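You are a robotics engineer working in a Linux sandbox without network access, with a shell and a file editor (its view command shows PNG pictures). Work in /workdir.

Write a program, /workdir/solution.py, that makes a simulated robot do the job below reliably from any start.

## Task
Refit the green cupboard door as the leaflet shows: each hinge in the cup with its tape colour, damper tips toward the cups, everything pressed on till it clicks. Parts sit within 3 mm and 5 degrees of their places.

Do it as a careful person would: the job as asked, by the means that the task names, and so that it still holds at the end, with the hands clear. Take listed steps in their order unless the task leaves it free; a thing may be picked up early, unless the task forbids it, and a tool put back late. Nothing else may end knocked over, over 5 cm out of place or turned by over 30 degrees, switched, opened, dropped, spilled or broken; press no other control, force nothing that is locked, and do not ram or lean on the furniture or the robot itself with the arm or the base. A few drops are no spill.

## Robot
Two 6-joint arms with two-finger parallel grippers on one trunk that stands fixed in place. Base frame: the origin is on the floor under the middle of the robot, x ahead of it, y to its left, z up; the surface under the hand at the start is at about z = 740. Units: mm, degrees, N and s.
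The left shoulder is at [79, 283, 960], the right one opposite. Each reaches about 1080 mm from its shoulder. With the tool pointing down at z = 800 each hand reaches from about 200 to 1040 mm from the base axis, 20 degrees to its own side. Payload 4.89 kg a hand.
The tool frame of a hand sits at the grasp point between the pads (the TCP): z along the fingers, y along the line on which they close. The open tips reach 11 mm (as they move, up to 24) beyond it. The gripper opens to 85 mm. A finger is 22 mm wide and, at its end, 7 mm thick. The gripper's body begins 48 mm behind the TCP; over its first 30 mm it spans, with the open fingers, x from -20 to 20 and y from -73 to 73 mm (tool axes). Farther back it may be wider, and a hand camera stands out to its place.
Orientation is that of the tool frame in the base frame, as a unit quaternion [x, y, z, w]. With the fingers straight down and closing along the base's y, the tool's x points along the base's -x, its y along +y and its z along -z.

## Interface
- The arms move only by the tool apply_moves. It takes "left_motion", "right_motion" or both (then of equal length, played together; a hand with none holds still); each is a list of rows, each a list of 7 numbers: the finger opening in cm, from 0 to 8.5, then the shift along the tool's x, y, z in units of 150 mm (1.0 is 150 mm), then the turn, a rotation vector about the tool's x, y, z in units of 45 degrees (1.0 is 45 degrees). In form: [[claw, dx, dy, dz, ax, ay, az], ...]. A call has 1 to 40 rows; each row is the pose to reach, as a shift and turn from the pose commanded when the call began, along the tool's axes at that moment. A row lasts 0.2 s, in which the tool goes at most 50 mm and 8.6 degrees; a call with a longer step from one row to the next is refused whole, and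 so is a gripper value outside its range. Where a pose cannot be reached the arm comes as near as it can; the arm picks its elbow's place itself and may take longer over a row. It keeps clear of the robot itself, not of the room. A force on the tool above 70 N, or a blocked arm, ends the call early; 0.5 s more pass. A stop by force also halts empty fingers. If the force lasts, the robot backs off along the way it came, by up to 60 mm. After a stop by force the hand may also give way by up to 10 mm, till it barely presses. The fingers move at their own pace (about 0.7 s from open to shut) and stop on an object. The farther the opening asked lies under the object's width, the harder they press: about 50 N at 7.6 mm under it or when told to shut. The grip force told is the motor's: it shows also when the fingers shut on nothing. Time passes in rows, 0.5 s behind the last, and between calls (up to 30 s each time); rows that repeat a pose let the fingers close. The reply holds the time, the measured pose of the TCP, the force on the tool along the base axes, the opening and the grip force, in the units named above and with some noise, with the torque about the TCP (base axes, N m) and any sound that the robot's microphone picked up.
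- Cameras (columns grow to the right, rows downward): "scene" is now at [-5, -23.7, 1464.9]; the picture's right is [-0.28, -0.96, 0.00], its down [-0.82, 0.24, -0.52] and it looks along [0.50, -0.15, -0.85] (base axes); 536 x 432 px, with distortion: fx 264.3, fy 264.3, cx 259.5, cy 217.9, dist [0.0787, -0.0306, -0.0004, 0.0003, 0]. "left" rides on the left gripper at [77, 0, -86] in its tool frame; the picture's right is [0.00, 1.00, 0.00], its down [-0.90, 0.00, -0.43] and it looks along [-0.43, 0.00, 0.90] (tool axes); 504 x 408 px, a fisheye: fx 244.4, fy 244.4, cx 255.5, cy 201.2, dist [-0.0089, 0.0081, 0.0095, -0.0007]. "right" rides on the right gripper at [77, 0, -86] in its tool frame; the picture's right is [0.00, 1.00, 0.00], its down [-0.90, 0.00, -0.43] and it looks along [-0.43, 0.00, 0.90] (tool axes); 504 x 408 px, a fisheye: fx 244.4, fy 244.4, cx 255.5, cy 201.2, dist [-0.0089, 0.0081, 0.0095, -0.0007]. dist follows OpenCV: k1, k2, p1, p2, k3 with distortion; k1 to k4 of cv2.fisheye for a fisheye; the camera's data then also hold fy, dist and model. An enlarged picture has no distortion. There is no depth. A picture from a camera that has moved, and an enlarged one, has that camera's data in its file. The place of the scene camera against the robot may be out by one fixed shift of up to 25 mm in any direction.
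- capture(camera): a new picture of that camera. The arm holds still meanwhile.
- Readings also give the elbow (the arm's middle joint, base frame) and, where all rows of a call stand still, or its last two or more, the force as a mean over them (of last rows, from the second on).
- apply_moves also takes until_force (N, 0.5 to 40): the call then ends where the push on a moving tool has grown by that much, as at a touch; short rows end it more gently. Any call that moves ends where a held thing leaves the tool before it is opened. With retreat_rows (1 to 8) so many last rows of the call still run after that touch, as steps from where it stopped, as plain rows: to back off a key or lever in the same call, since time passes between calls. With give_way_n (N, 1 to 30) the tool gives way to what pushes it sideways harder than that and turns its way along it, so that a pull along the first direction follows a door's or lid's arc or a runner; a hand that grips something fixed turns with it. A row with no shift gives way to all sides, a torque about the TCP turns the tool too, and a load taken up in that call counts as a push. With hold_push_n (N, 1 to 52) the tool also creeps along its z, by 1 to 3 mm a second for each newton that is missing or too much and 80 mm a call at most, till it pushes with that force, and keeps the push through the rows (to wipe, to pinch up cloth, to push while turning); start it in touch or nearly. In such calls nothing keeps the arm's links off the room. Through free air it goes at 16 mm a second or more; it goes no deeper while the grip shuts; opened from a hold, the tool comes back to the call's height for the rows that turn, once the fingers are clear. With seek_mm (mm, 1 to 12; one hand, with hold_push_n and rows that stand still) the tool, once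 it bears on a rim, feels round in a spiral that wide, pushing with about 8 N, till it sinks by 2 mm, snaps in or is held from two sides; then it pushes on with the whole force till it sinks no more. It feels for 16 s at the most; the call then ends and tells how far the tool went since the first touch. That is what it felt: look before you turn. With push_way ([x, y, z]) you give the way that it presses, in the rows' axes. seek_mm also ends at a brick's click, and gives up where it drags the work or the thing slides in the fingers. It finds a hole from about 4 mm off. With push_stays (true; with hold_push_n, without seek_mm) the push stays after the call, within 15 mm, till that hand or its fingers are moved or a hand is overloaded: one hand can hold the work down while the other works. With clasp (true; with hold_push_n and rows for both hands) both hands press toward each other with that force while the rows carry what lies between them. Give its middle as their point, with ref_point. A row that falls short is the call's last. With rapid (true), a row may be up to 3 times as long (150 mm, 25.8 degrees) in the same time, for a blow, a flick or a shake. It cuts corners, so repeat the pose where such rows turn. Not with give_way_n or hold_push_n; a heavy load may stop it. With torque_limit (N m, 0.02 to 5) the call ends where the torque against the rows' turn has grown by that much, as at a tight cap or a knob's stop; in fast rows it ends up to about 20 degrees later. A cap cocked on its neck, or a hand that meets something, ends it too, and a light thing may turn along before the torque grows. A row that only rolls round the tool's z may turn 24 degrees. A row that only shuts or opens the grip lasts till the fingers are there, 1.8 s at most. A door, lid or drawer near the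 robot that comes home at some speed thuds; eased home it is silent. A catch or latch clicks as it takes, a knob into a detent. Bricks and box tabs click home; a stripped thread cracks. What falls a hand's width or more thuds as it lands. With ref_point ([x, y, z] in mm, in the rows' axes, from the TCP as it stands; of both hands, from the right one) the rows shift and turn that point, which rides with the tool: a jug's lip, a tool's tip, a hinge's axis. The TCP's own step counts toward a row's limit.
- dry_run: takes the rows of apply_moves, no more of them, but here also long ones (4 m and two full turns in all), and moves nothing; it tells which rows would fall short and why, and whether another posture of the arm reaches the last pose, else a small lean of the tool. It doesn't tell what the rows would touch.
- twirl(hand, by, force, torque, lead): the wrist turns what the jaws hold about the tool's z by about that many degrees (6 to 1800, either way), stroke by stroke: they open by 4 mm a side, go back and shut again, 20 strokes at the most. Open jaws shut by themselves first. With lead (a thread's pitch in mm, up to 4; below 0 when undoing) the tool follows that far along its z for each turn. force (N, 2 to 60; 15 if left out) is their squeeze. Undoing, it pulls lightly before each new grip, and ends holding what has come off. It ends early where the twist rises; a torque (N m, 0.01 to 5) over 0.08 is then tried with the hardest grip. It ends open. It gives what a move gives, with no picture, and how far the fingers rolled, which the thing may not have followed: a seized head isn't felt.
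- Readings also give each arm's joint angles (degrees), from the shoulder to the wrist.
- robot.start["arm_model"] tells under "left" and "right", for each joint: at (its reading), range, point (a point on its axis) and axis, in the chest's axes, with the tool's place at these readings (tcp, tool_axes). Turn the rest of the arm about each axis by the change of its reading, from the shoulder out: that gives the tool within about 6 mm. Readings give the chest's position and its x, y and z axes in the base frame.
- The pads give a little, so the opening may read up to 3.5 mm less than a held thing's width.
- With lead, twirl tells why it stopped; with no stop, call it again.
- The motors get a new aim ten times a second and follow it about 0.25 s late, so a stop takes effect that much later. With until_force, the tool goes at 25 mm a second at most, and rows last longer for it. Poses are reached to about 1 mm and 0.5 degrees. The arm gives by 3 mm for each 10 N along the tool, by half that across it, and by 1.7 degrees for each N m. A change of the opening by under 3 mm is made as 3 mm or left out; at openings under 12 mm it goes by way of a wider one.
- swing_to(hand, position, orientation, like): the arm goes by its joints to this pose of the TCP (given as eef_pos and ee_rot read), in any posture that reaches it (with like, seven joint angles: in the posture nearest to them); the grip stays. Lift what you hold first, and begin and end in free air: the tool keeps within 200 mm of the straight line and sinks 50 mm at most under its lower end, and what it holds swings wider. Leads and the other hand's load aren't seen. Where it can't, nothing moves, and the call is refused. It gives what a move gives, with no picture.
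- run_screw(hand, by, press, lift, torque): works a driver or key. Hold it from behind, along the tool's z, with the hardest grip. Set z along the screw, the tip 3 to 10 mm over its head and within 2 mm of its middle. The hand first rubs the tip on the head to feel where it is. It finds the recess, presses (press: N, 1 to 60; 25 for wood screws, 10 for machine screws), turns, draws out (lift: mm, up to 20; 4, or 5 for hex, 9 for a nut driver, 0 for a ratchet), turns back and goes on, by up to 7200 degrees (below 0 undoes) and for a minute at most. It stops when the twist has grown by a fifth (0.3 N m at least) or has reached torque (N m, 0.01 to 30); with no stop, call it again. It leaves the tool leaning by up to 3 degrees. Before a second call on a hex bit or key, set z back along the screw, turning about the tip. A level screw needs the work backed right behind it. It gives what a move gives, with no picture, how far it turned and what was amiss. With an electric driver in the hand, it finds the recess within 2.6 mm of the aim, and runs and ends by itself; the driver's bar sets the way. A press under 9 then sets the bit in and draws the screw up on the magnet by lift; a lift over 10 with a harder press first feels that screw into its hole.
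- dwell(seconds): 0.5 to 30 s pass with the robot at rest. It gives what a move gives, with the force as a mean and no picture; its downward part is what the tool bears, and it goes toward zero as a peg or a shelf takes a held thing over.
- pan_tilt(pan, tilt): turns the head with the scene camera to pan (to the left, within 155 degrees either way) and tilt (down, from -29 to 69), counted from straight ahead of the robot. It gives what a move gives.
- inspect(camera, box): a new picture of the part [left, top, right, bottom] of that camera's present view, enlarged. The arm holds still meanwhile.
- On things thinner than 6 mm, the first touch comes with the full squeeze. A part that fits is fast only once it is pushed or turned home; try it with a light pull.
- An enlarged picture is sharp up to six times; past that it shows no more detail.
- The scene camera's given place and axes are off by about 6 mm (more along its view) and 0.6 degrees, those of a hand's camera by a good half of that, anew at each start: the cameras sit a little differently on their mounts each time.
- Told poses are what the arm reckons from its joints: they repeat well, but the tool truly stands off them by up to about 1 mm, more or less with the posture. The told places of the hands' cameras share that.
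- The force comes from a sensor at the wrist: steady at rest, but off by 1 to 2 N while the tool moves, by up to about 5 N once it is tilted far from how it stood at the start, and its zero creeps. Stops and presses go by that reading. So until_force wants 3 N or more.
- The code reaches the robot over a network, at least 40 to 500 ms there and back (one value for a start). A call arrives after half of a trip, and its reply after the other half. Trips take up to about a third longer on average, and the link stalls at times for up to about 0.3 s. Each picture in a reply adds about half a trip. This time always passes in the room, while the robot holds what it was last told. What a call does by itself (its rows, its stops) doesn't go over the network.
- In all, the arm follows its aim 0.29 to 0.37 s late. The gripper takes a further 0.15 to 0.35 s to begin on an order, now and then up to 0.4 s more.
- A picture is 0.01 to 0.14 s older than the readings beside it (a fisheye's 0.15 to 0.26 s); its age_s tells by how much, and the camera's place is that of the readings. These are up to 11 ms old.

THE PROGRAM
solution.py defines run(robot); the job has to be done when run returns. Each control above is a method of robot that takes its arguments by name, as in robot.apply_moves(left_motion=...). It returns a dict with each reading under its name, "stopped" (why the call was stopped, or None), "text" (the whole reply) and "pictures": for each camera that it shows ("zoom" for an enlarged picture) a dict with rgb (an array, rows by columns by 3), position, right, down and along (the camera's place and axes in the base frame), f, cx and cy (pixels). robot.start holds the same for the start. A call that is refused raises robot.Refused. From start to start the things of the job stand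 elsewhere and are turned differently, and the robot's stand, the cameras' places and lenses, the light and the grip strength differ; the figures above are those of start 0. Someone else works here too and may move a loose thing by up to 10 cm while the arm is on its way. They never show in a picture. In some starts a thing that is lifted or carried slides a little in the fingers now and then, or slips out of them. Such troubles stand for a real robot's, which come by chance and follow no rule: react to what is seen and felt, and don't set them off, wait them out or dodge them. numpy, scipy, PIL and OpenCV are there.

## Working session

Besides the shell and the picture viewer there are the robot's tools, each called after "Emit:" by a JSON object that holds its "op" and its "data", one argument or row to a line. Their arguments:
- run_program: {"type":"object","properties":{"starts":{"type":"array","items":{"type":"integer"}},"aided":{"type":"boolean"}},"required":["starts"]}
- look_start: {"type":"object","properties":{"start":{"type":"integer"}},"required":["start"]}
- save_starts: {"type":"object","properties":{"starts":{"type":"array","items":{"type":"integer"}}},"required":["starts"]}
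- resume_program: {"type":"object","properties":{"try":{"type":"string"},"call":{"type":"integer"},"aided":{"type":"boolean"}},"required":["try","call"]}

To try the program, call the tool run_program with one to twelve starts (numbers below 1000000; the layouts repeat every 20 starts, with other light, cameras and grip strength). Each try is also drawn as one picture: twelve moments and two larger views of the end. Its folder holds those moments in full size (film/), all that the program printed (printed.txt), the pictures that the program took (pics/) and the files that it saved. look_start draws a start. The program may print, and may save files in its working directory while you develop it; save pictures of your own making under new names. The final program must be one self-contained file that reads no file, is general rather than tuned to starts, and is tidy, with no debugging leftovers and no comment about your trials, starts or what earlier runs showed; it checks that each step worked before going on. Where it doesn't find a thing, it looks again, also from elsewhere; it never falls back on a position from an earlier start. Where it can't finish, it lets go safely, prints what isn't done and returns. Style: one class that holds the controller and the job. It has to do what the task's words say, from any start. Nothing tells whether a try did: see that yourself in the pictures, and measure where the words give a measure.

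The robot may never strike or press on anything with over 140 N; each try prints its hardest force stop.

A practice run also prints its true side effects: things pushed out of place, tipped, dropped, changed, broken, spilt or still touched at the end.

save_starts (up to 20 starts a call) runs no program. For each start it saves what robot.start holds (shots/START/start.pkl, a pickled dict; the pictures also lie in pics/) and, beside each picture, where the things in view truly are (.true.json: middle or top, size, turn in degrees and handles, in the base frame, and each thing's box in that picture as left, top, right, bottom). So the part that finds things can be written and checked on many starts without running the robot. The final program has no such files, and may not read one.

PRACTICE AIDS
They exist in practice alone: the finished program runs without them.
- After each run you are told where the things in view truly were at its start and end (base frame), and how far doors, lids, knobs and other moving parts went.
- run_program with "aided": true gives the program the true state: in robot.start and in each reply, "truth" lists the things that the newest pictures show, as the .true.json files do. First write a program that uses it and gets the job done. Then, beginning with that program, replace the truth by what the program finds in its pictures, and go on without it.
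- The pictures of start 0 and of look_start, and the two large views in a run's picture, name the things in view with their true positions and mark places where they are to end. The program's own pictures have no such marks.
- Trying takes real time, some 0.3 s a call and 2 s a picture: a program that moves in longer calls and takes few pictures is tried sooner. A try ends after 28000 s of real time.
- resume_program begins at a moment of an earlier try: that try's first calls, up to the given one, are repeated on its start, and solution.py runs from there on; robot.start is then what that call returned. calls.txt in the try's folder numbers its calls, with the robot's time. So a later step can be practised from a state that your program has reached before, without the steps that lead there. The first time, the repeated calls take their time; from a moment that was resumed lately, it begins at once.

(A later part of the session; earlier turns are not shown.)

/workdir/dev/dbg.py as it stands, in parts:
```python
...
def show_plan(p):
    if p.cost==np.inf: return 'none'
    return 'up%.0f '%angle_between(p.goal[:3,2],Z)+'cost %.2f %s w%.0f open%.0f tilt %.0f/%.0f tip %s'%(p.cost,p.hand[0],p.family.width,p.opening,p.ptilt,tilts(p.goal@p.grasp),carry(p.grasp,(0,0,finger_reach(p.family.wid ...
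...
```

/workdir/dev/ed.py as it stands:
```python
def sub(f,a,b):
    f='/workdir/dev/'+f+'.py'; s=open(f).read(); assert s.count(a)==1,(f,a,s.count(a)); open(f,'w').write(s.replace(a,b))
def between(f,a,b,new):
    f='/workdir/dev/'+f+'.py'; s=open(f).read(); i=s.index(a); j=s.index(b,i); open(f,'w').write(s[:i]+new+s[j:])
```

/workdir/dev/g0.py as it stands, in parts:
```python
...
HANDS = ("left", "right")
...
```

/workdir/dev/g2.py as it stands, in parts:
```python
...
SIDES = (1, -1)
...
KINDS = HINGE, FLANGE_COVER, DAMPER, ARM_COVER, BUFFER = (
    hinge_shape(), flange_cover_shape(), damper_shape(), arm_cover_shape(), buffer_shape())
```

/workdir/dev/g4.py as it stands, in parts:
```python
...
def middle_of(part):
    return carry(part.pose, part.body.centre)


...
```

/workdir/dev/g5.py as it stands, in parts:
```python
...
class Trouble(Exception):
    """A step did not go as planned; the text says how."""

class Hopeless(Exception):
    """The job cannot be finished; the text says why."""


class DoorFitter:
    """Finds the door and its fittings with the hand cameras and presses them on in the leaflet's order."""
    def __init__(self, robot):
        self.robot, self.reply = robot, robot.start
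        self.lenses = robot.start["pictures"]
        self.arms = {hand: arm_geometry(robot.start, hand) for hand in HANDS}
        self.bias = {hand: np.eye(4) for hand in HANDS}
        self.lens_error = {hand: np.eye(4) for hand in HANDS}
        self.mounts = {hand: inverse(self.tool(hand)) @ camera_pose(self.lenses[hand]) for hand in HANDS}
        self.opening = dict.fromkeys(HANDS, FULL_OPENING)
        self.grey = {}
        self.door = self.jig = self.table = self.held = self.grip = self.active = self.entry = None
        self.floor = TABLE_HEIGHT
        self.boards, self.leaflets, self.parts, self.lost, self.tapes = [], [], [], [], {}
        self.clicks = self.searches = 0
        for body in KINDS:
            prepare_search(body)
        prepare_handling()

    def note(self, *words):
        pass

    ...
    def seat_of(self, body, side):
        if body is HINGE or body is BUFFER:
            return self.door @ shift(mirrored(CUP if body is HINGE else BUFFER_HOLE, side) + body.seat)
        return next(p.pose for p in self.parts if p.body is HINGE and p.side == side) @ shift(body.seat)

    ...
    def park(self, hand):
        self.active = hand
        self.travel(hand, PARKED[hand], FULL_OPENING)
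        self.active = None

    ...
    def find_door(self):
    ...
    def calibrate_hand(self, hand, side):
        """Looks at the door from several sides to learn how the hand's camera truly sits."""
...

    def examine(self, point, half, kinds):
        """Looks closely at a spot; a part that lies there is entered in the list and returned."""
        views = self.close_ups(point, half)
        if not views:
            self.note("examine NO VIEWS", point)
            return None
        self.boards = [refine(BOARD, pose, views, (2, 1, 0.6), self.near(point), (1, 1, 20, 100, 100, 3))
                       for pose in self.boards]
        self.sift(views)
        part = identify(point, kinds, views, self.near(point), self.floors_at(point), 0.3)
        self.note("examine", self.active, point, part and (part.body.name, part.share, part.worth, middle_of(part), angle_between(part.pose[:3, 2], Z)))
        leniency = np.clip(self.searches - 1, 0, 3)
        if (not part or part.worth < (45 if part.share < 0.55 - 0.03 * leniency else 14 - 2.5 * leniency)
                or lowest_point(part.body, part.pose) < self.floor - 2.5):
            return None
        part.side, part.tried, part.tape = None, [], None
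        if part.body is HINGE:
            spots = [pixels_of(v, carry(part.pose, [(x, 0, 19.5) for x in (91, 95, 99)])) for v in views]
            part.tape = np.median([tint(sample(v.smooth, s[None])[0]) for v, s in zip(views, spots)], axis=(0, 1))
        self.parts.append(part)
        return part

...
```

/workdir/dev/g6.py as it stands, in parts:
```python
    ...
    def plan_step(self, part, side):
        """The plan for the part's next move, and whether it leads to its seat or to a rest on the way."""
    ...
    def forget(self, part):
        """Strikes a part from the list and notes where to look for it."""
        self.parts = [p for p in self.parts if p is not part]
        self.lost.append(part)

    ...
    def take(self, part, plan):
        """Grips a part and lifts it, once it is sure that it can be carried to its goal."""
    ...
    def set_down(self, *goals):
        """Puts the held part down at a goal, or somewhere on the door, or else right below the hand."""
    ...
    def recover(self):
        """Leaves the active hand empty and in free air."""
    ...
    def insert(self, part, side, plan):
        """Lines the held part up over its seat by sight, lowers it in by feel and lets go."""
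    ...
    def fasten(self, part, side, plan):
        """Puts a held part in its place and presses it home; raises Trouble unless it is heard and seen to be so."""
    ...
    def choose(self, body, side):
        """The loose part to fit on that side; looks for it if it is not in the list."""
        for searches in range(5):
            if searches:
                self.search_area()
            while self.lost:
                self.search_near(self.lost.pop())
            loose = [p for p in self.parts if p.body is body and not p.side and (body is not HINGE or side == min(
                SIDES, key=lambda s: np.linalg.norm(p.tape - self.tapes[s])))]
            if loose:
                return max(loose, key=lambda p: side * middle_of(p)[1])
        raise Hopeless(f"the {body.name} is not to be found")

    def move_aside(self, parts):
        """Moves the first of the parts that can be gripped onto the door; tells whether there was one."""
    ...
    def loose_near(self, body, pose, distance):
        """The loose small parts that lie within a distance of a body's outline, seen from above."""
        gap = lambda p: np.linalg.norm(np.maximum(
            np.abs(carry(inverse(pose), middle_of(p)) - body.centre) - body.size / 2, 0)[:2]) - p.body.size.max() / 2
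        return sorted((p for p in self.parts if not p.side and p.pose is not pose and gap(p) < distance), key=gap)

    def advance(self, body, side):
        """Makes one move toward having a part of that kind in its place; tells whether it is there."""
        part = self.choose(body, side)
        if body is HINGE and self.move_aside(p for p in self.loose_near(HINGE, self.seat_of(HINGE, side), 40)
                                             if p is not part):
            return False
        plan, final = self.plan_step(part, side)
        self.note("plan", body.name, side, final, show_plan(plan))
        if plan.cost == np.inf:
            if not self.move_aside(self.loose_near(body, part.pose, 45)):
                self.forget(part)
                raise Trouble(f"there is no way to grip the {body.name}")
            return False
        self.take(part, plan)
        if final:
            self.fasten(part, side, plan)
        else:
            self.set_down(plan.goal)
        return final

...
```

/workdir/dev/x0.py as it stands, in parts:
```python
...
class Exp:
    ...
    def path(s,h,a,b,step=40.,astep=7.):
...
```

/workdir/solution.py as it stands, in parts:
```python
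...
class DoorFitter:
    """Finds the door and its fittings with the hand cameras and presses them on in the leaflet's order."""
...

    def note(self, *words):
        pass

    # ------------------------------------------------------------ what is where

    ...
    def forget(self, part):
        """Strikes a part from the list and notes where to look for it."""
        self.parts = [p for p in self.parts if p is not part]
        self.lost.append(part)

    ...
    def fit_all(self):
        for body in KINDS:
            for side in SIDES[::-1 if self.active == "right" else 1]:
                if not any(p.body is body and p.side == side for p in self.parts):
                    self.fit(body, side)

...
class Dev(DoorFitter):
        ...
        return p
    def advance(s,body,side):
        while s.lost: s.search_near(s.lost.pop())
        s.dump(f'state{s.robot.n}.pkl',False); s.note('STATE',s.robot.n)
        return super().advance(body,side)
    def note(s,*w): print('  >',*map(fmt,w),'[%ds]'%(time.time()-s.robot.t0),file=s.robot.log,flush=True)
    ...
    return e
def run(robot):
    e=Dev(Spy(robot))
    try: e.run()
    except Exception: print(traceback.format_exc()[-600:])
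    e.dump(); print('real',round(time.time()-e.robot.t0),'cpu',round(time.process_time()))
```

View /tmp/a.png

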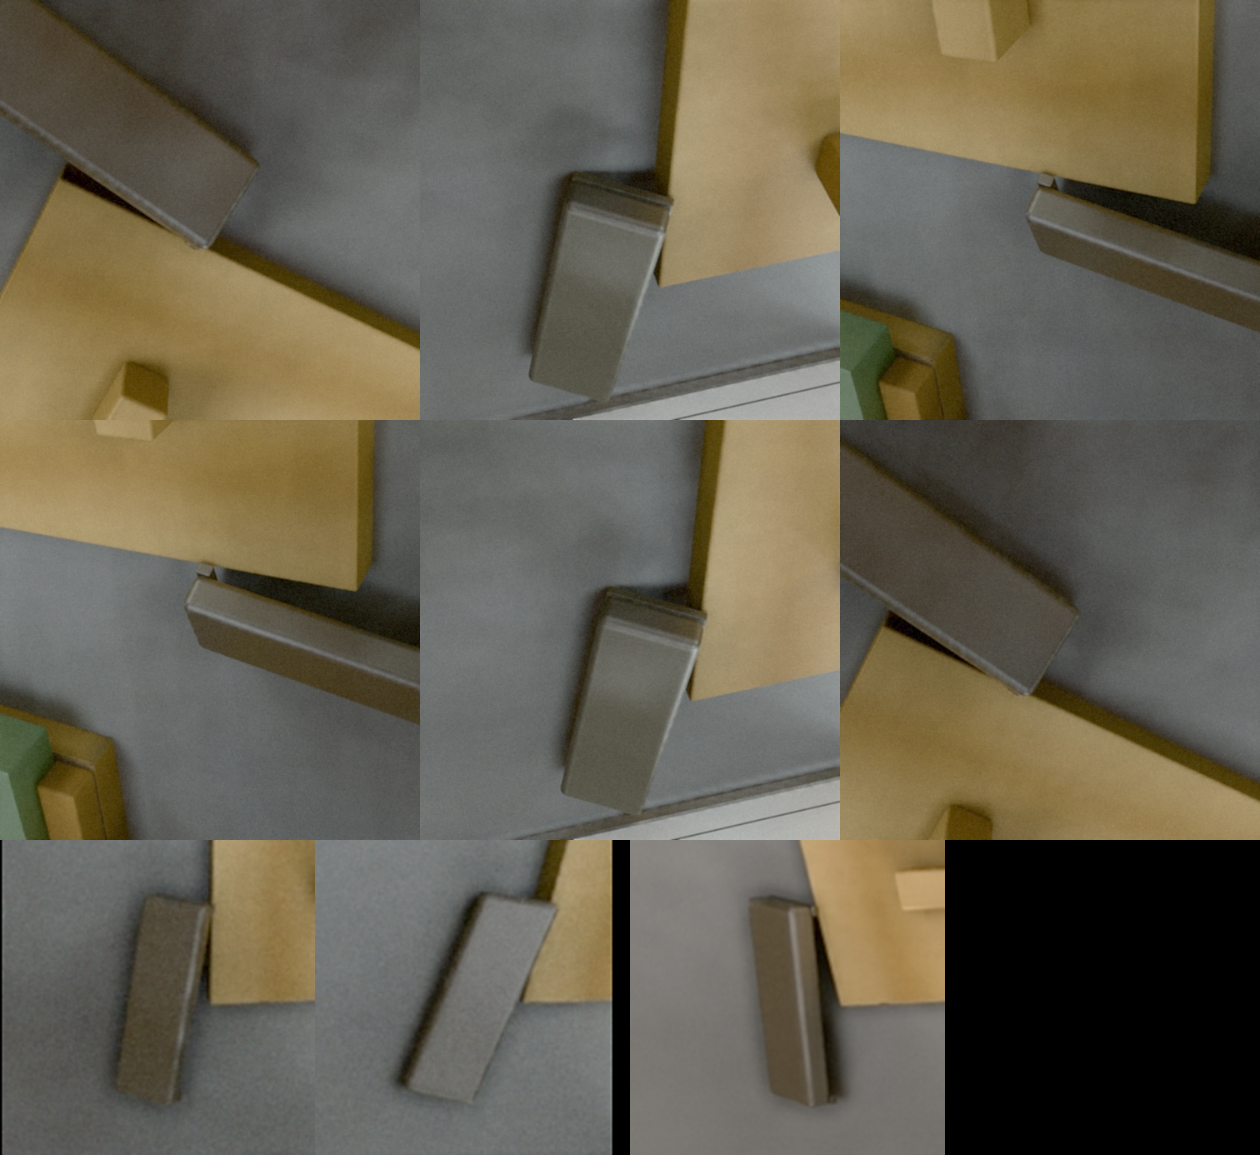

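```bash
cd /workdir && cat dev/g0.py dev/g1.py
```

```text
"""Refits the cupboard door: hinges, flange covers, dampers, arm covers and buffers."""
import contextlib
import functools
import itertools
import re
from types import SimpleNamespace as Record

import cv2
import numpy as np
from scipy import ndimage
from scipy.spatial.transform import Rotation

HANDS = ("left", "right")
X, Y, Z = np.eye(3)


# ---------------------------------------------------------------- rigid motions

def unit(v):
    v = np.asarray(v, float)
    return v / (np.linalg.norm(v, axis=-1, keepdims=True) + 1e-12)


def frame(rot=None, pos=(0, 0, 0)):
    out = np.eye(4)
    if rot is not None:
        out[:3, :3] = rot
    out[:3, 3] = pos
    return out


def shift(*pos):
    return frame(None, pos if len(pos) == 3 else pos[0])


def turn(axis, degrees):
    return frame(cv2.Rodrigues(np.radians(degrees) * np.asarray(axis, float))[0])


def twist(v):
    """The motion with shift v[:3] (mm) and rotation vector v[3:] (radians)."""
    return frame(cv2.Rodrigues(np.asarray(v[3:], float))[0], v[:3])


def untwist(pose):
    return np.r_[pose[:3, 3], Rotation.from_matrix(pose[:3, :3]).as_rotvec()]


def inverse(pose):
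    return frame(pose[:3, :3].T, -pose[:3, :3].T @ pose[:3, 3])


def carry(pose, points):
    return np.asarray(points, float) @ pose[:3, :3].T + pose[:3, 3]


def angle_between(a, b):
    return float(np.degrees(np.arccos(np.clip(unit(a) @ unit(b), -1, 1))))


def apart(a, b):
    """Distance and angle between two poses."""
    v = untwist(inverse(a) @ b)
    return float(np.linalg.norm(v[:3])), float(np.degrees(np.linalg.norm(v[3:])))


def yaw_of(pose):
    return float(np.degrees(np.arctan2(pose[1, 0], pose[0, 0])))


DOWN = turn(Y, 180)


# ---------------------------------------------------------------- arm kinematics

def arm_geometry(start, hand):
    """Link lengths and joint ranges of one arm, from the robot's own model."""
    model = start["arm_model"][hand]
    point, axis = np.array(model["point"]), np.array(model["axis"])
    across, tool_z = axis[1], np.array(model["tool_axes"])[2]
    flat = lambda v: np.linalg.norm(v - across * (v @ across))
    return Record(
        base=point[0] + start["chest position"], side=-np.sign(axis[0][2]),
        offset=(point[5] - point[0]) @ across, upper=flat(point[3] - point[1]),
        fore=flat(point[4] - point[3]), wrist=abs((point[6] - point[5]) @ axis[5]),
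        tool=(np.array(model["tcp"]) - point[5]) @ tool_z,
        range=np.delete(np.array(model["range"]), 2, axis=0), barred=[])


def solve_arm(arm, poses):
    """Joint angles, their margin (below 0: out of reach) and the link ends, for many tool poses."""
    poses = np.asarray(poses).reshape(-1, 4, 4)
    tool_x, tool_z = poses[:, :3, 0], poses[:, :3, 2]
    centre = poses[:, :3, 3] - arm.tool * tool_z - arm.base
    radius = np.hypot(centre[:, 0], centre[:, 1])
    heading = np.arctan2(centre[:, 1], centre[:, 0]) - np.arcsin(np.clip(arm.offset / radius, -1, 1))
    out = np.stack([np.cos(heading), np.sin(heading), 0 * heading], 1)
    across = np.cross(Z, out)
    wrist_axis = unit(np.cross(tool_z, across))
    wrist = centre - arm.wrist * wrist_axis
    u, h = (wrist * out).sum(1), wrist[:, 2]
    span = np.hypot(u, h)
    bend = np.arccos(np.clip((span ** 2 - arm.upper ** 2 - arm.fore ** 2) / (2 * arm.upper * arm.fore), -1, 1))
    lift = np.arctan2(u, h) - np.arctan2(arm.fore * np.sin(bend), arm.upper + arm.fore * np.cos(bend))
    pitch = np.arctan2(wrist_axis[:, 2], (wrist_axis * out).sum(1))
    swivel = np.arccos(np.clip(-arm.side * (tool_z * across).sum(1), -1, 1))
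    roll = arm.side * np.arctan2((np.cross(wrist_axis, tool_x) * tool_z).sum(1), -(wrist_axis * tool_x).sum(1))
    joints = np.degrees(np.stack([-arm.side * heading, lift, bend, lift + bend + pitch, swivel, roll], 1))
    margin = np.minimum(joints - arm.range[:, 0], arm.range[:, 1] - joints).min(1)
    margin = np.min([margin, (radius - abs(arm.offset)) / 4 - 4, joints[:, 2] - 14, 160 - joints[:, 2],
                     joints[:, 4] - 14, 166 - joints[:, 4], joints[:, 1] + 43, (centre[:, 0] - 150) / 2], axis=0)
    elbow = arm.upper * (np.sin(lift)[:, None] * out + np.cos(lift)[:, None] * Z)
    links = np.stack([elbow, wrist - arm.offset * across, wrist, centre], 1) + arm.base
    return joints, margin, links


# ---------------------------------------------------------------- solids and their edges

def edge_rows(points, tangent, first, second, radius=0.0, side=0.0):
    """Edge samples: point, tangent, the two face normals, rounding radius, side of a cylinder."""
    columns = [np.broadcast_to(c, points.shape) for c in (points, tangent, first, second)]
    return np.column_stack(columns + [np.full(len(points), radius), np.full(len(points), side)])


def between(a, b, spacing):
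    count = max(1, int(np.linalg.norm(np.subtract(b, a)) / spacing + 0.37))
    return np.asarray(a, float) + np.outer((np.arange(count) + 0.5) / count, np.subtract(b, a))


def box(xs, ys, zs, rounding=0.0, spacing=2.0):
    low, high = np.sort(np.array([xs, ys, zs], float), axis=1).T
    middle, half = (low + high) / 2, (high - low) / 2
    inner, rows = half - rounding, []
    for k in range(3):
        along, first, second = np.roll(np.eye(3), -k, axis=0)
        for a, b in itertools.product((-1, 1), repeat=2):
            centre = middle + (a * first + b * second) * inner
            points = between(centre - along * inner, centre + along * inner, spacing)
            rows.append(edge_rows(points, along, a * first, b * second, rounding))
    planes = np.column_stack([np.vstack([np.eye(3), -np.eye(3)]), np.r_[high, -low] - 0.2 * rounding])
    return Record(edges=np.vstack(rows), planes=planes, frame=shift(middle), half=half)


def circle(centre, axis, radius, spacing):
    count = max(10, int(2 * np.pi * radius / spacing + 0.37))
    angles = np.arange(count) * 2 * np.pi / count
    first = np.roll(axis, 1)
    outward = np.outer(np.cos(angles), first) + np.outer(np.sin(angles), np.cross(axis, first))
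    return np.asarray(centre, float) + radius * outward, outward


def lathe(origin, axis, profile, spacing=2.0):
    """A convex round solid; profile lists (place along the axis, radius) in rising order."""
    origin, profile = np.asarray(origin, float), np.asarray(profile, float)
    slopes = unit(np.diff(profile, axis=0)[:, ::-1] * [-1, 1])
    normals, rows = np.vstack([[-1, 0], slopes, [1, 0]]), []
    for k, (place, radius) in enumerate(profile):
        points, outward = circle(origin + place * axis, axis, radius, spacing)
        first, second = (n[0] * axis + n[1] * outward for n in normals[k:k + 2])
        rows.append(edge_rows(points, np.cross(axis, outward), first, second))
        if k and radius == profile[k - 1, 1]:
            points = between(origin + profile[k - 1, 0] * axis, origin + place * axis, spacing)
            rows += [edge_rows(points, axis, axis, axis, radius, side) for side in (-1, 1)]
    radius, (low, high) = profile[:, 1].max(), profile[[0, -1], 0]
    walls = np.vstack([circle(origin, axis, 1, 0.5)[1], axis, -axis])
    planes = np.column_stack([walls, walls @ origin + np.r_[[0.97 * radius] * (len(walls) - 2), high, -low]])
    return Record(edges=np.vstack(rows), planes=planes, frame=shift(origin + axis * (low + high) / 2),
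                  half=radius * (1 - axis) + axis * (high - low) / 2)


def disc(centre, radius, spacing=2.0):
    """The rim of a hole or spot on a face that looks along z."""
    points, outward = circle(centre, Z, radius, spacing)
    return edge_rows(points, np.cross(Z, outward), Z, Z)


def placed_edges(rows, pose):
    directions = (rows[:, 3:12].reshape(-1, 3) @ pose[:3, :3].T).reshape(-1, 9)
    return np.column_stack([carry(pose, rows[:, :3]), directions, rows[:, 12:]])


def placed(solid, pose):
    normals = solid.planes[:, :3] @ pose[:3, :3].T
    planes = np.column_stack([normals, solid.planes[:, 3] + normals @ pose[:3, 3]])
    return Record(edges=placed_edges(solid.edges, pose), planes=planes, frame=pose @ solid.frame, half=solid.half)


def shape(solids, marks=(), **more):
    """Convex solids and flat marks, put together."""
    edges = [s.edges for s in solids] + list(marks)
    signs = np.array(list(itertools.product((-1, 1), repeat=3)))
    corners = np.vstack([carry(s.frame, s.half * signs) for s in solids])
    return Record(edges=np.vstack(edges), owner=np.repeat(np.arange(len(edges)), [len(e) for e in edges]),
                  planes=np.vstack([s.planes for s in solids]),
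                  firsts=np.cumsum([0] + [len(s.planes) for s in solids[:-1]]),
                  frames=np.array([s.frame for s in solids]), halves=np.array([s.half for s in solids]),
                  corners=corners, centre=(corners.min(0) + corners.max(0)) / 2,
                  size=np.ptp(corners, axis=0), solids=solids, marks=marks, **more)


def joined(things):
    """One shape out of several (shape, pose) pairs."""
    return shape([placed(solid, pose) for body, pose in things for solid in body.solids],
                 [placed_edges(mark, pose) for body, pose in things for mark in body.marks])


def ray_hits(body, points, eye):
    """For each point and solid: does the solid lie between the point and the eye?"""
    rays = eye - points
    points = points + 0.15 * unit(rays)
    room, rate = body.planes[:, 3] - points @ body.planes[:, :3].T, rays @ body.planes[:, :3].T
    cross = room / np.where(np.abs(rate) < 1e-9, 1e-9, rate)
    enter = np.maximum.reduceat(np.where(rate <= -1e-9, cross, 0), body.firsts, axis=1)
    leave = np.minimum.reduceat(np.where(rate > -1e-9, cross, 1), body.firsts, axis=1)
    return np.maximum(enter, 0) < leave


def edge_points(rows, eye):
    """Where the edge samples appear from the eye, which of them face it, and which are creases."""
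    points, tangent, first, second = rows[:, 0:3], rows[:, 3:6], rows[:, 6:9], rows[:, 9:12]
    radius, side = rows[:, 12], rows[:, 13]
    sight = eye - points
    facing = (first * sight).sum(1) > 0, (second * sight).sum(1) > 0
    crease = facing[0] & facing[1] & (side == 0)
    across, middle = unit(np.cross(tangent, sight)), unit(first + second)
    across *= np.where(side == 0, np.sign((across * middle).sum(1)), side)[:, None]
    points = points + radius[:, None] * np.where(crease[:, None], middle, across)
    return points, facing[0] | facing[1] | (side != 0), crease & (radius > 0)


def visible_edges(body, eye, screens=()):
    """Index, place and softness of the edge samples seen from the eye (in the body's frame)."""
    points, facing, soft = edge_points(body.edges, eye)
    index = np.flatnonzero(facing)
    hits = ray_hits(body, points[index], eye)
    index = index[~(hits & (body.owner[index, None] != np.arange(hits.shape[1]))).any(1)]
    for other, to_other in screens:
        index = index[~ray_hits(other, carry(to_other, points[index]), carry(to_other, eye)).any(1)]
    return index, points[index], soft[index]


# ---------------------------------------------------------------- pictures

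FREE = (0.01,) * 6
NEARBY = (0.25, 0.25, 0.25, 0.06, 0.06, 0.06)
LYING_FLAT = (0.05, 0.05, 20, 100, 100, 0.1)


def project(view, points):
    """Pixels of points that are given in the camera's frame."""
    return view.f * points[..., :2] / np.maximum(points[..., 2:], 1.0) + view.centre


def in_picture(view, pixels, margin=0):
    height, width = view.rgb.shape[:2]
    return ((pixels >= margin) & (pixels <= np.array([width, height]) - 1 - margin)).all(-1)


def sample(image, pixels):
    pixels = pixels.astype(np.float32)
    return cv2.remap(image, pixels[..., 0], pixels[..., 1], cv2.INTER_LINEAR, borderMode=cv2.BORDER_REPLICATE)


def match_edges(view, body, to_camera, reach, screens=()):
    """Looks for each visible model edge in the picture, up to `reach` mm to either side."""
    eye = inverse(to_camera)[:3, 3]
    index, points, soft = visible_edges(body, eye, screens)
    pixels = project(view, carry(to_camera, points))
    heading = project(view, carry(to_camera, points + 0.1 * body.edges[index, 3:6])) - pixels
    scale = view.f / np.linalg.norm(points - eye, axis=1)
    keep = in_picture(view, pixels, 3) & (np.linalg.norm(heading, axis=1) > 0.02 * scale)
    if keep.sum() < 4:
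        return None
    index, points, soft, pixels, scale = index[keep], points[keep], soft[keep], pixels[keep], scale[keep].mean()
    tangent = unit(heading[keep])
    normal = tangent[:, ::-1] * [1, -1]
    span = max(reach * scale, 1.6)
    stride = max(0.6, span / 20)
    steps = np.arange(-int(span / stride) - 3, int(span / stride) + 4) * stride
    line = pixels[:, None] + steps[:, None] * normal[:, None]
    image = view.smooth if stride < 1.2 else cv2.GaussianBlur(view.smooth, (0, 0), 0.6 * stride)
    profile = sum(sample(image, line + k * tangent[:, None]).astype(np.float32) for k in (-1.5, 0, 1.5)) / 3
    slope = np.linalg.norm(profile[:, 2:] - profile[:, :-2], axis=2) / (2 * min(stride, 1.0))
    contrast = (slope / (profile[:, 1:-1].mean(2) + 45))[:, 1:-1]
    before, here, after = slope[:, :-2], slope[:, 1:-1], slope[:, 2:]
    strength = np.where((here >= before) & (here > after), contrast ** 2 / (contrast ** 2 + 0.035 ** 2), 0)
    steps = steps[2:-2]
    best = np.argmax(strength * np.exp(-0.7 * (steps / span) ** 2), axis=1)
    pick = lambda a: a[np.arange(len(best)), best]
    bend = np.minimum(pick(before) - 2 * pick(here) + pick(after), -1e-6)
    offset = steps[best] + stride * np.clip(0.5 * (pick(before) - pick(after)) / bend, -0.5, 0.5)
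    return Record(view=view, index=index, points=points, soft=soft, normal=normal, scale=scale,
                  found=pixels + offset[:, None] * normal, strength=pick(strength), miss=offset / scale,
                  weight=pick(strength) * np.where(soft, 0.15, 1.0))


def misses(match, to_camera):
    """How far, in mm, the model's edge points lie from the edges found for them."""
    pixels = project(match.view, carry(to_camera, match.points))
    return ((pixels - match.found) * match.normal).sum(1) / match.scale


def robust_step(residuals, size, weight, width, stiffness):
    """One reweighted Gauss-Newton solution of residuals(step) = 0; returns it with its normal matrix."""
    base = residuals(np.zeros(size))
    slopes = np.column_stack([(residuals(1e-4 * e) - base) / 1e-4 for e in np.eye(size)])
    step = np.zeros(size)
    for spread in (2.5 * width, 1.5 * width, width, width):
        w = weight / (1 + ((base + slopes @ step) / spread) ** 2) ** 2
        normal = slopes.T @ (slopes * w[:, None]) + stiffness[0]
        step = np.linalg.solve(normal, stiffness[1] - slopes.T @ (w * base))
    return step, normal


def screens_for(others, pose):
    return [(body, inverse(place) @ pose) for body, place in others]


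def refine(body, pose, views, reaches, others=(), trust=FREE):
    """Fits the pose of a body to the edges in the views; trust (per mm, per degree) holds it to the guess."""
    guess, pivot = pose, shift(body.centre)
    stiffness = np.diag((np.array(trust) * np.repeat([1, 57.3], 3)) ** 2)
    for reach in reaches:
        matches = [match_edges(v, body, inverse(v.pose) @ pose, reach, screens_for([*others, *v.screens], pose))
                   for v in views]
        matches = [m for m in matches if m]
        if not matches:
            break
        before = [inverse(m.view.pose) @ pose @ pivot for m in matches]

        def residuals(step):
            change = twist(step) @ inverse(pivot)
            return np.concatenate([misses(m, b @ change) for m, b in zip(matches, before)])

        pull = stiffness @ untwist(inverse(pose @ pivot) @ guess @ pivot)
        step, _ = robust_step(residuals, 6, np.concatenate([m.weight for m in matches]),
                              max(0.15, reach / 3), (stiffness, pull))
        pose = pose @ pivot @ twist(step) @ inverse(pivot)
    return pose


def agreement(body, pose, views, tolerance, others=(), discount=None):
    """The share of the body's visible edges that the views show within the tolerance, and their number."""
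    total = count = 0.0
    for view in views:
        match = match_edges(view, body, inverse(view.pose) @ pose, 2 * tolerance,
                            screens_for([*others, *view.screens], pose))
        if match:
            weight = np.where(match.soft, 0.5, 1.0)
            allowed = tolerance + 0.4 * match.soft
            support = match.strength * np.exp(-0.5 * (match.miss / allowed) ** 2)
            if discount:
                borrowed = sample(view.known, match.found[None])[0] > 0
                support = np.where(borrowed, np.minimum(support, discount), support)
            total += weight @ support
            count += weight.sum()
    return total / max(count, 1.0), count


def best_fit(body, guesses, views, reaches, others, trust):
    """The best of the fits that start from the guesses, after the share of its edges that the views show."""
    poses = [refine(body, guess, views, reaches, others, trust) for guess in guesses]
    return max(((agreement(body, pose, views, 0.35, others)[0], pose) for pose in poses), key=lambda fit: fit[0])
```

```bash
cd /workdir && python3 - <<'EOF'
import sys; sys.path.insert(0,'/workdir/dev')
from ed import *
# re-centre a close look that cut the part off
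sub('g5','''    def examine(self, point, half, kinds):
        """Looks closely at a spot; a part that lies there is entered in the list and returned."""''',
'''    def examine(self, point, half, kinds, recentre=True):
        """Looks closely at a spot; a part that lies there is entered in the list and returned."""''')
sub('g5','''        leniency = np.clip(self.searches - 1, 0, 3)
''','''        if recentre and part and part.worth > 5:
            radius = part.body.size.max() / 2
            if np.linalg.norm((middle_of(part) - point)[:2]) + radius > half + 3:
                return self.examine(middle_of(part), max(radius + 20, 40), kinds, False)
        leniency = np.clip(self.searches - 1, 0, 3)
''')
# one exception class
sub('g5','''class Hopeless(Exception):
    """The job cannot be finished; the text says why."""


''','')
sub('g5','''        self.robot, self.reply = robot, robot.start
''','''        self.robot, self.reply = robot, robot.start
        self.mishaps = (Trouble, robot.Refused, ValueError)
''')
sub('g6','''        raise Hopeless(f"the {body.name} is not to be found")
''','''        return None
''')
sub('g6','"""The loose part to fit on that side; looks for it if it is not in the list."""','"""The loose part to fit on that side, if one can be found; looks for it if it is not in the list."""')
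between('g6','    def advance(self, body, side):','        if body is HINGE and self.move_aside(','''    def advance(self, part, side):
        """Makes one move toward having the part in its place."""
        body = part.body
''')
EOF
grep -n "def advance" -A62 dev/g6.py; cat dev/ed.py
```

```text
340:    def advance(self, part, side):
341-        """Makes one move toward having the part in its place."""
342-        body = part.body
343-        if body is HINGE and self.move_aside(p for p in self.loose_near(HINGE, self.seat_of(HINGE, side), 40)
344-                                             if p is not part):
345-            return False
346-        plan, final = self.plan_step(part, side)
347-        self.note("plan", body.name, side, final, show_plan(plan))
348-        if plan.cost == np.inf:
349-            if not self.move_aside(self.loose_near(body, part.pose, 45)):
350-                self.forget(part)
351-                raise Trouble(f"there is no way to grip the {body.name}")
352-            return False
353-        self.take(part, plan)
354-        if final:
355-            self.fasten(part, side, plan)
356-        else:
357-            self.set_down(plan.goal)
358-        return final
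359-
360-    def fit(self, body, side):
361-        for _ in range(20):
362-            try:
363-                if self.advance(body, side):
364-                    return
365-            except (Trouble, self.robot.Refused) as trouble:
366-                print(f"Trying again: {trouble}.")
367-                self.note("TROUBLE", trouble)
368-                self.recover()
369-        raise Hopeless(f"the {body.name} could not be fitted")
370-
371-    def get_ready(self):
372-        with contextlib.suppress(Trouble):
373-            self.park("left")
374-        self.park("right")
375-        self.park("left")
376-        self.find_door()
377-        for hand, side in zip(HANDS, SIDES):
378-            self.calibrate_hand(hand, side)
379-        self.search_area()
380-
381-    def fit_all(self):
382-        for body in KINDS:
383-            for side in SIDES[::-1 if self.active == "right" else 1]:
384-                if not any(p.body is body and p.side == side for p in self.parts):
385-                    self.fit(body, side)
386-
387-    def run(self):
388-        try:
389-            self.get_ready()
390-            self.fit_all()
391-        except (Hopeless, Trouble, self.robot.Refused) as trouble:
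392-            print(f"Giving up: {trouble}.")
393-        with contextlib.suppress(Trouble, self.robot.Refused):
394-            self.recover()
395-            if self.active:
396-                self.park(self.active)
397-        undone = [f"{'left' if side > 0 else 'right'} {body.name}" for body in KINDS for side in SIDES
398-                  if not any(p.body is body and p.side == side for p in self.parts)]
399-        print("Not done: " + ", ".join(undone) + "." if undone else "The door is refitted.")
def sub(f,a,b):
    f='/workdir/dev/'+f+'.py'; s=open(f).read(); assert s.count(a)==1,(f,a,s.count(a)); open(f,'w').write(s.replace(a,b))
def between(f,a,b,new):
    f='/workdir/dev/'+f+'.py'; s=open(f).read(); i=s.index(a); j=s.index(b,i); open(f,'w').write(s[:i]+new+s[j:])
```

```bash
cd /workdir && python3 - <<'EOF'
import sys; sys.path.insert(0,'/workdir/dev')
from ed import *
s=open('dev/g6.py').read()
i=s.index('    def advance(self, part, side):')
s=s[:i]+'''    def advance(self, part, side):
        """Makes one move toward having the part in its place."""
        body = part.body
        in_the_way = self.loose_near(HINGE, self.seat_of(HINGE, side), 40) if body is HINGE else []
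        if self.move_aside(other for other in in_the_way if other is not part):
            return
        plan, final = self.plan_step(part, side)
        self.note("plan", body.name, side, final, show_plan(plan))
        if plan.cost < np.inf:
            self.take(part, plan)
            if final:
                self.fasten(part, side, plan)
            else:
                self.set_down(plan.goal)
        elif not self.move_aside(self.loose_near(body, part.pose, 45)):
            self.forget(part)
            raise Trouble(f"there is no way to grip the {body.name}")

    def fitted(self, body, side):
        return any(p.body is body and p.side == side for p in self.parts)

    @contextlib.contextmanager
    def attempt(self):
        """Starts with an empty hand, and reports what goes wrong instead of raising it."""
        try:
            yield
        except self.mishaps as trouble:
            print(f"Setback: {trouble}.")
            self.note("TROUBLE", trouble)

    def fit(self, body, side):
        """Works at one part till it is in its place."""
        for _ in range(20):
            with self.attempt():
                self.recover()
                part = self.choose(body, side)
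                if part is None:
                    break
                self.advance(part, side)
            if self.fitted(body, side):
                return
        raise Trouble(f"the {body.name} could not be found or fitted")

    def stand_clear(self):
        self.recover()
        if self.active:
            self.park(self.active)

    def take_bearings(self):
        """Parks the hands, finds the door, and learns from it how the hand cameras sit."""
        with contextlib.suppress(Trouble):
            self.park("left")
        self.park("right")
        self.park("left")
        for _ in range(3):
            with self.attempt():
                self.stand_clear()
                self.find_door()
                for hand, side in zip(HANDS, SIDES):
                    self.calibrate_hand(hand, side)
                return
        raise Trouble("the door's place could not be measured")

    def run(self):
        with self.attempt():
            self.take_bearings()
            for body in KINDS:
                for side in SIDES[::-1 if self.active == "right" else 1]:
                    self.fit(body, side)
        with self.attempt():
            self.stand_clear()
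        undone = [f"{name} {body.name}" for body in KINDS for name, side in zip(HANDS, SIDES)
                  if not self.fitted(body, side)]
        print("Not done: " + ", ".join(undone) + "." if undone else "The door is refitted.")
'''
s=s.replace('"""Starts with an empty hand, and reports what goes wrong instead of raising it."""','"""Reports what goes wrong in a block and carries on after it."""')
open('dev/g6.py','w').write(s)
EOF
grep -n "def choose" -A16 dev/g6.py; grep -n "first" dev/g5.py | head -20
```

```text
310:    def choose(self, body, side):
311-        """The loose part to fit on that side, if one can be found; looks for it if it is not in the list."""
312-        for searches in range(5):
313-            if searches:
314-                self.search_area()
315-            while self.lost:
316-                self.search_near(self.lost.pop())
317-            loose = [p for p in self.parts if p.body is body and not p.side and (body is not HINGE or side == min(
318-                SIDES, key=lambda s: np.linalg.norm(p.tape - self.tapes[s])))]
319-            if loose:
320-                return max(loose, key=lambda p: side * middle_of(p)[1])
321-        return None
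322-
323-    def move_aside(self, parts):
324-        """Moves the first of the parts that can be gripped onto the door; tells whether there was one."""
325-        for part in parts:
326-            plan = self.plan_to_rest(part)
132:        """Corners to pass between start and goal, the lowest first, each with the room that is asked of that way."""
161:        """The first clear way that the arm can follow; a goal that has none is avoided from then on."""
232:    def go_to_first(self, hand, poses, price=0.5):
233:        """Takes the open hand to the first of the poses that can be used, and tells whether there was one."""
257:            if self.go_to_first(hand, [self.aimed(hand, r, point, distance) for r in rots]):
261:        first = not self.grey
269:        if first:
280:        aim = self.touch([hand], carry(self.door, (60, 40 * side, 0)), 0, 4 if not first else 14)
285:        if first:
306:                if not self.go_to_first(hand, poses, 1):
379:            if self.go_to_first(hand, poses[np.argsort(spread[k])]):
385:        """Both hands, the one that is better placed for the point first."""
```

```bash
cd /workdir && python3 - <<'EOF'
import sys; sys.path.insert(0,'/workdir/dev')
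from ed import *
sub('g5',"        first = not self.grey\n","        first = hand == HANDS[0]\n")
sub('g5',"4 if not first else 14","14 if first else 4")
sub('dbg',"""    def advance(s,body,side):
""","""    def fit_all(s):
        for body in KINDS:
            for side in SIDES:
                if not s.fitted(body,side): s.fit(body,side)
    def choose(s,body,side):
""")
sub('dbg',"return super().advance(body,side)","return super().choose(body,side)")
EOF
cat > dev/final <<'EOF'
#!/usr/bin/env python3
# builds the tidy file: dev/final [path]
import re,sys
s=''.join(open(f'/workdir/dev/g{k}.py').read() for k in range(7))
s=s.replace("    def note(self, *words):\n        pass\n\n","")
s=''.join(l for l in s.splitlines(True) if not l.lstrip().startswith('self.note('))
s=s.rstrip('\n')+'\n\n\ndef run(robot):\n    DoorFitter(robot).run()\n'
assert 'note' not in s.replace('notes where','')
compile(s,'solution.py','exec')
open(sys.argv[1] if len(sys.argv)>1 else '/workdir/solution.py','w').write(s)
print(len(s.splitlines()),'lines')
EOF
chmod +x dev/final; cat > dev/lint.py <<'EOF'
import ast,sys,re,builtins,collections
src=open(sys.argv[1]).read(); tree=ast.parse(src)
for n,l in enumerate(src.split('\n'),1):
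    if len(l)>120: print('long',n,len(l),l.strip()[:50])
    if l!=l.rstrip(): print('trailing',n)
top=set()
for n in tree.body:
    if isinstance(n,(ast.FunctionDef,ast.ClassDef)): top.add(n.name)
    elif isinstance(n,ast.Assign): top|={x.id for t in n.targets for x in ast.walk(t) if isinstance(x,ast.Name)}
    elif isinstance(n,(ast.Import,ast.ImportFrom)): top|={(a.asname or a.name) for a in n.names}
loads=collections.Counter(x.id for x in ast.walk(tree) if isinstance(x,ast.Name) and isinstance(x.ctx,ast.Load))
print('unused top',[t for t in top if not loads[t]])
attrs=collections.Counter(x.attr for x in ast.walk(tree) if isinstance(x,ast.Attribute) and isinstance(x.ctx,ast.Load))
cls=[n for n in tree.body if isinstance(n,ast.ClassDef)]
funcs=[n for n in tree.body if isinstance(n,ast.FunctionDef)]+[m for c in cls for m in c.body if isinstance(m,ast.FunctionDef)]
print('unused methods',[m.name for c in cls for m in c.body if isinstance(m,ast.FunctionDef) and not attrs[m.name]])
stored={x.attr for x in ast.walk(tree) if isinstance(x,ast.Attribute) and isinstance(x.ctx,ast.Store)}
stored|={k.arg for x in ast.walk(tree) if isinstance(x,ast.Call) and getattr(x.func,'id','')=='Record' for k in x.keywords if k.arg}
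print('unused attrs',[a for a in stored if not attrs[a]])
for f in funcs:
    st={x.id for x in ast.walk(f) if isinstance(x,ast.Name) and isinstance(x.ctx,ast.Store)}|{a.arg for x in ast.walk(f) if isinstance(x,ast.arguments) for a in x.args+([x.vararg] if x.vararg else [])+([x.kwarg] if x.kwarg else [])}|{x.name for x in ast.walk(f) if isinstance(x,ast.FunctionDef) and x is not f}|{x.name for x in ast.walk(f) if isinstance(x,ast.ExceptHandler) and x.name}
    ld={x.id for x in ast.walk(f) if isinstance(x,ast.Name) and isinstance(x.ctx,ast.Load)}
    sh=st&(top|set(dir(builtins)))-{'_'}; un=st-ld-{'_','self'}; und=ld-st-top-set(dir(builtins))
    lam=[x.targets[0].id for x in ast.walk(f) if isinstance(x,ast.Assign) and isinstance(x.value,ast.Lambda)]
    if sh or un or und or lam: print(f.name,'shadow',sh or '','unused',un or '','undefined',und or '','lambda',lam or '')
print('no docstring:',[f.name for f in funcs if not ast.get_docstring(f) and f.end_lineno-f.lineno>5])
EOF
dev/final /tmp/final.py && python3 dev/lint.py /tmp/final.py
```

```text
1874 lines
long 411 125 solids = [lathe((0, 0, 0), Z, [(-11.3, 16.1), (-10
long 757 121 matrix = np.array([[picture["f"], 0, picture["cx"]
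long 898 121 poses = [p @ turn(Z, arm.side * (roll - first - (l
long 969 121 body.slack, body.proud, body.squeeze, body.leans =
long 970 125 HINGE.rests = [(turn(Y, -9)[:3, 2], 0), *((turn(X,
long 1075 121 bounds += [((x - 75, x + 75), (y - 75, y + 75), (0
long 1288 121 for stance in ((mirrored(BUFFER_HOLE, side) * 0.95
long 1338 122 score, pose = find_outline(outline, views, np.r_[s
long 1339 122 return [refine(body, pose @ shift(0, 0, -height), 
long 1451 126 hints[:count] = sorted(hints[:count], key=lambda h
long 1521 123 best = Record(cost=total[goal, k], hand=hand, fami
long 1528 122 plans = [self.plan(part, seats @ shift(-5 * Z) @ t
long 1543 125 """A way to put the part down on the door, lying a
long 1634 127 if any(self.try_to_reach(hand, shift(0, 0, HOVER) 
long 1753 126 aside, up, angle = self.offset(part, seat, [self.z
unused top ['run']
unused methods ['__init__']
unused attrs ['index']
arm_geometry shadow  unused  undefined  lambda ['flat']
ray_hits shadow {'room'} unused  undefined  lambda 
match_edges shadow {'line'} unused  undefined  lambda ['pick']
robust_step shadow {'spread'} unused  undefined  lambda 
sift_edges shadow  unused {'strength'} undefined  lambda 
guess_poses shadow  unused  undefined  lambda ['worth']
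polish shadow  unused  undefined  lambda ['merit']
green_slab shadow  unused {'count'} undefined  lambda 
box_gaps shadow  unused  undefined  lambda ['extent']
ways shadow {'legs'} unused  undefined  lambda 
look_round shadow {'spread'} unused  undefined  lambda 
plan_to_rest shadow  unused {'pose'} undefined  lambda 
insert shadow  unused {'side'} undefined  lambda ['above', 'left_to_go']
loose_near shadow  unused  undefined  lambda ['gap']
no docstring: ['box', 'finger_shape', '__init__', 'find_door', 'place_costs', 'run']
```

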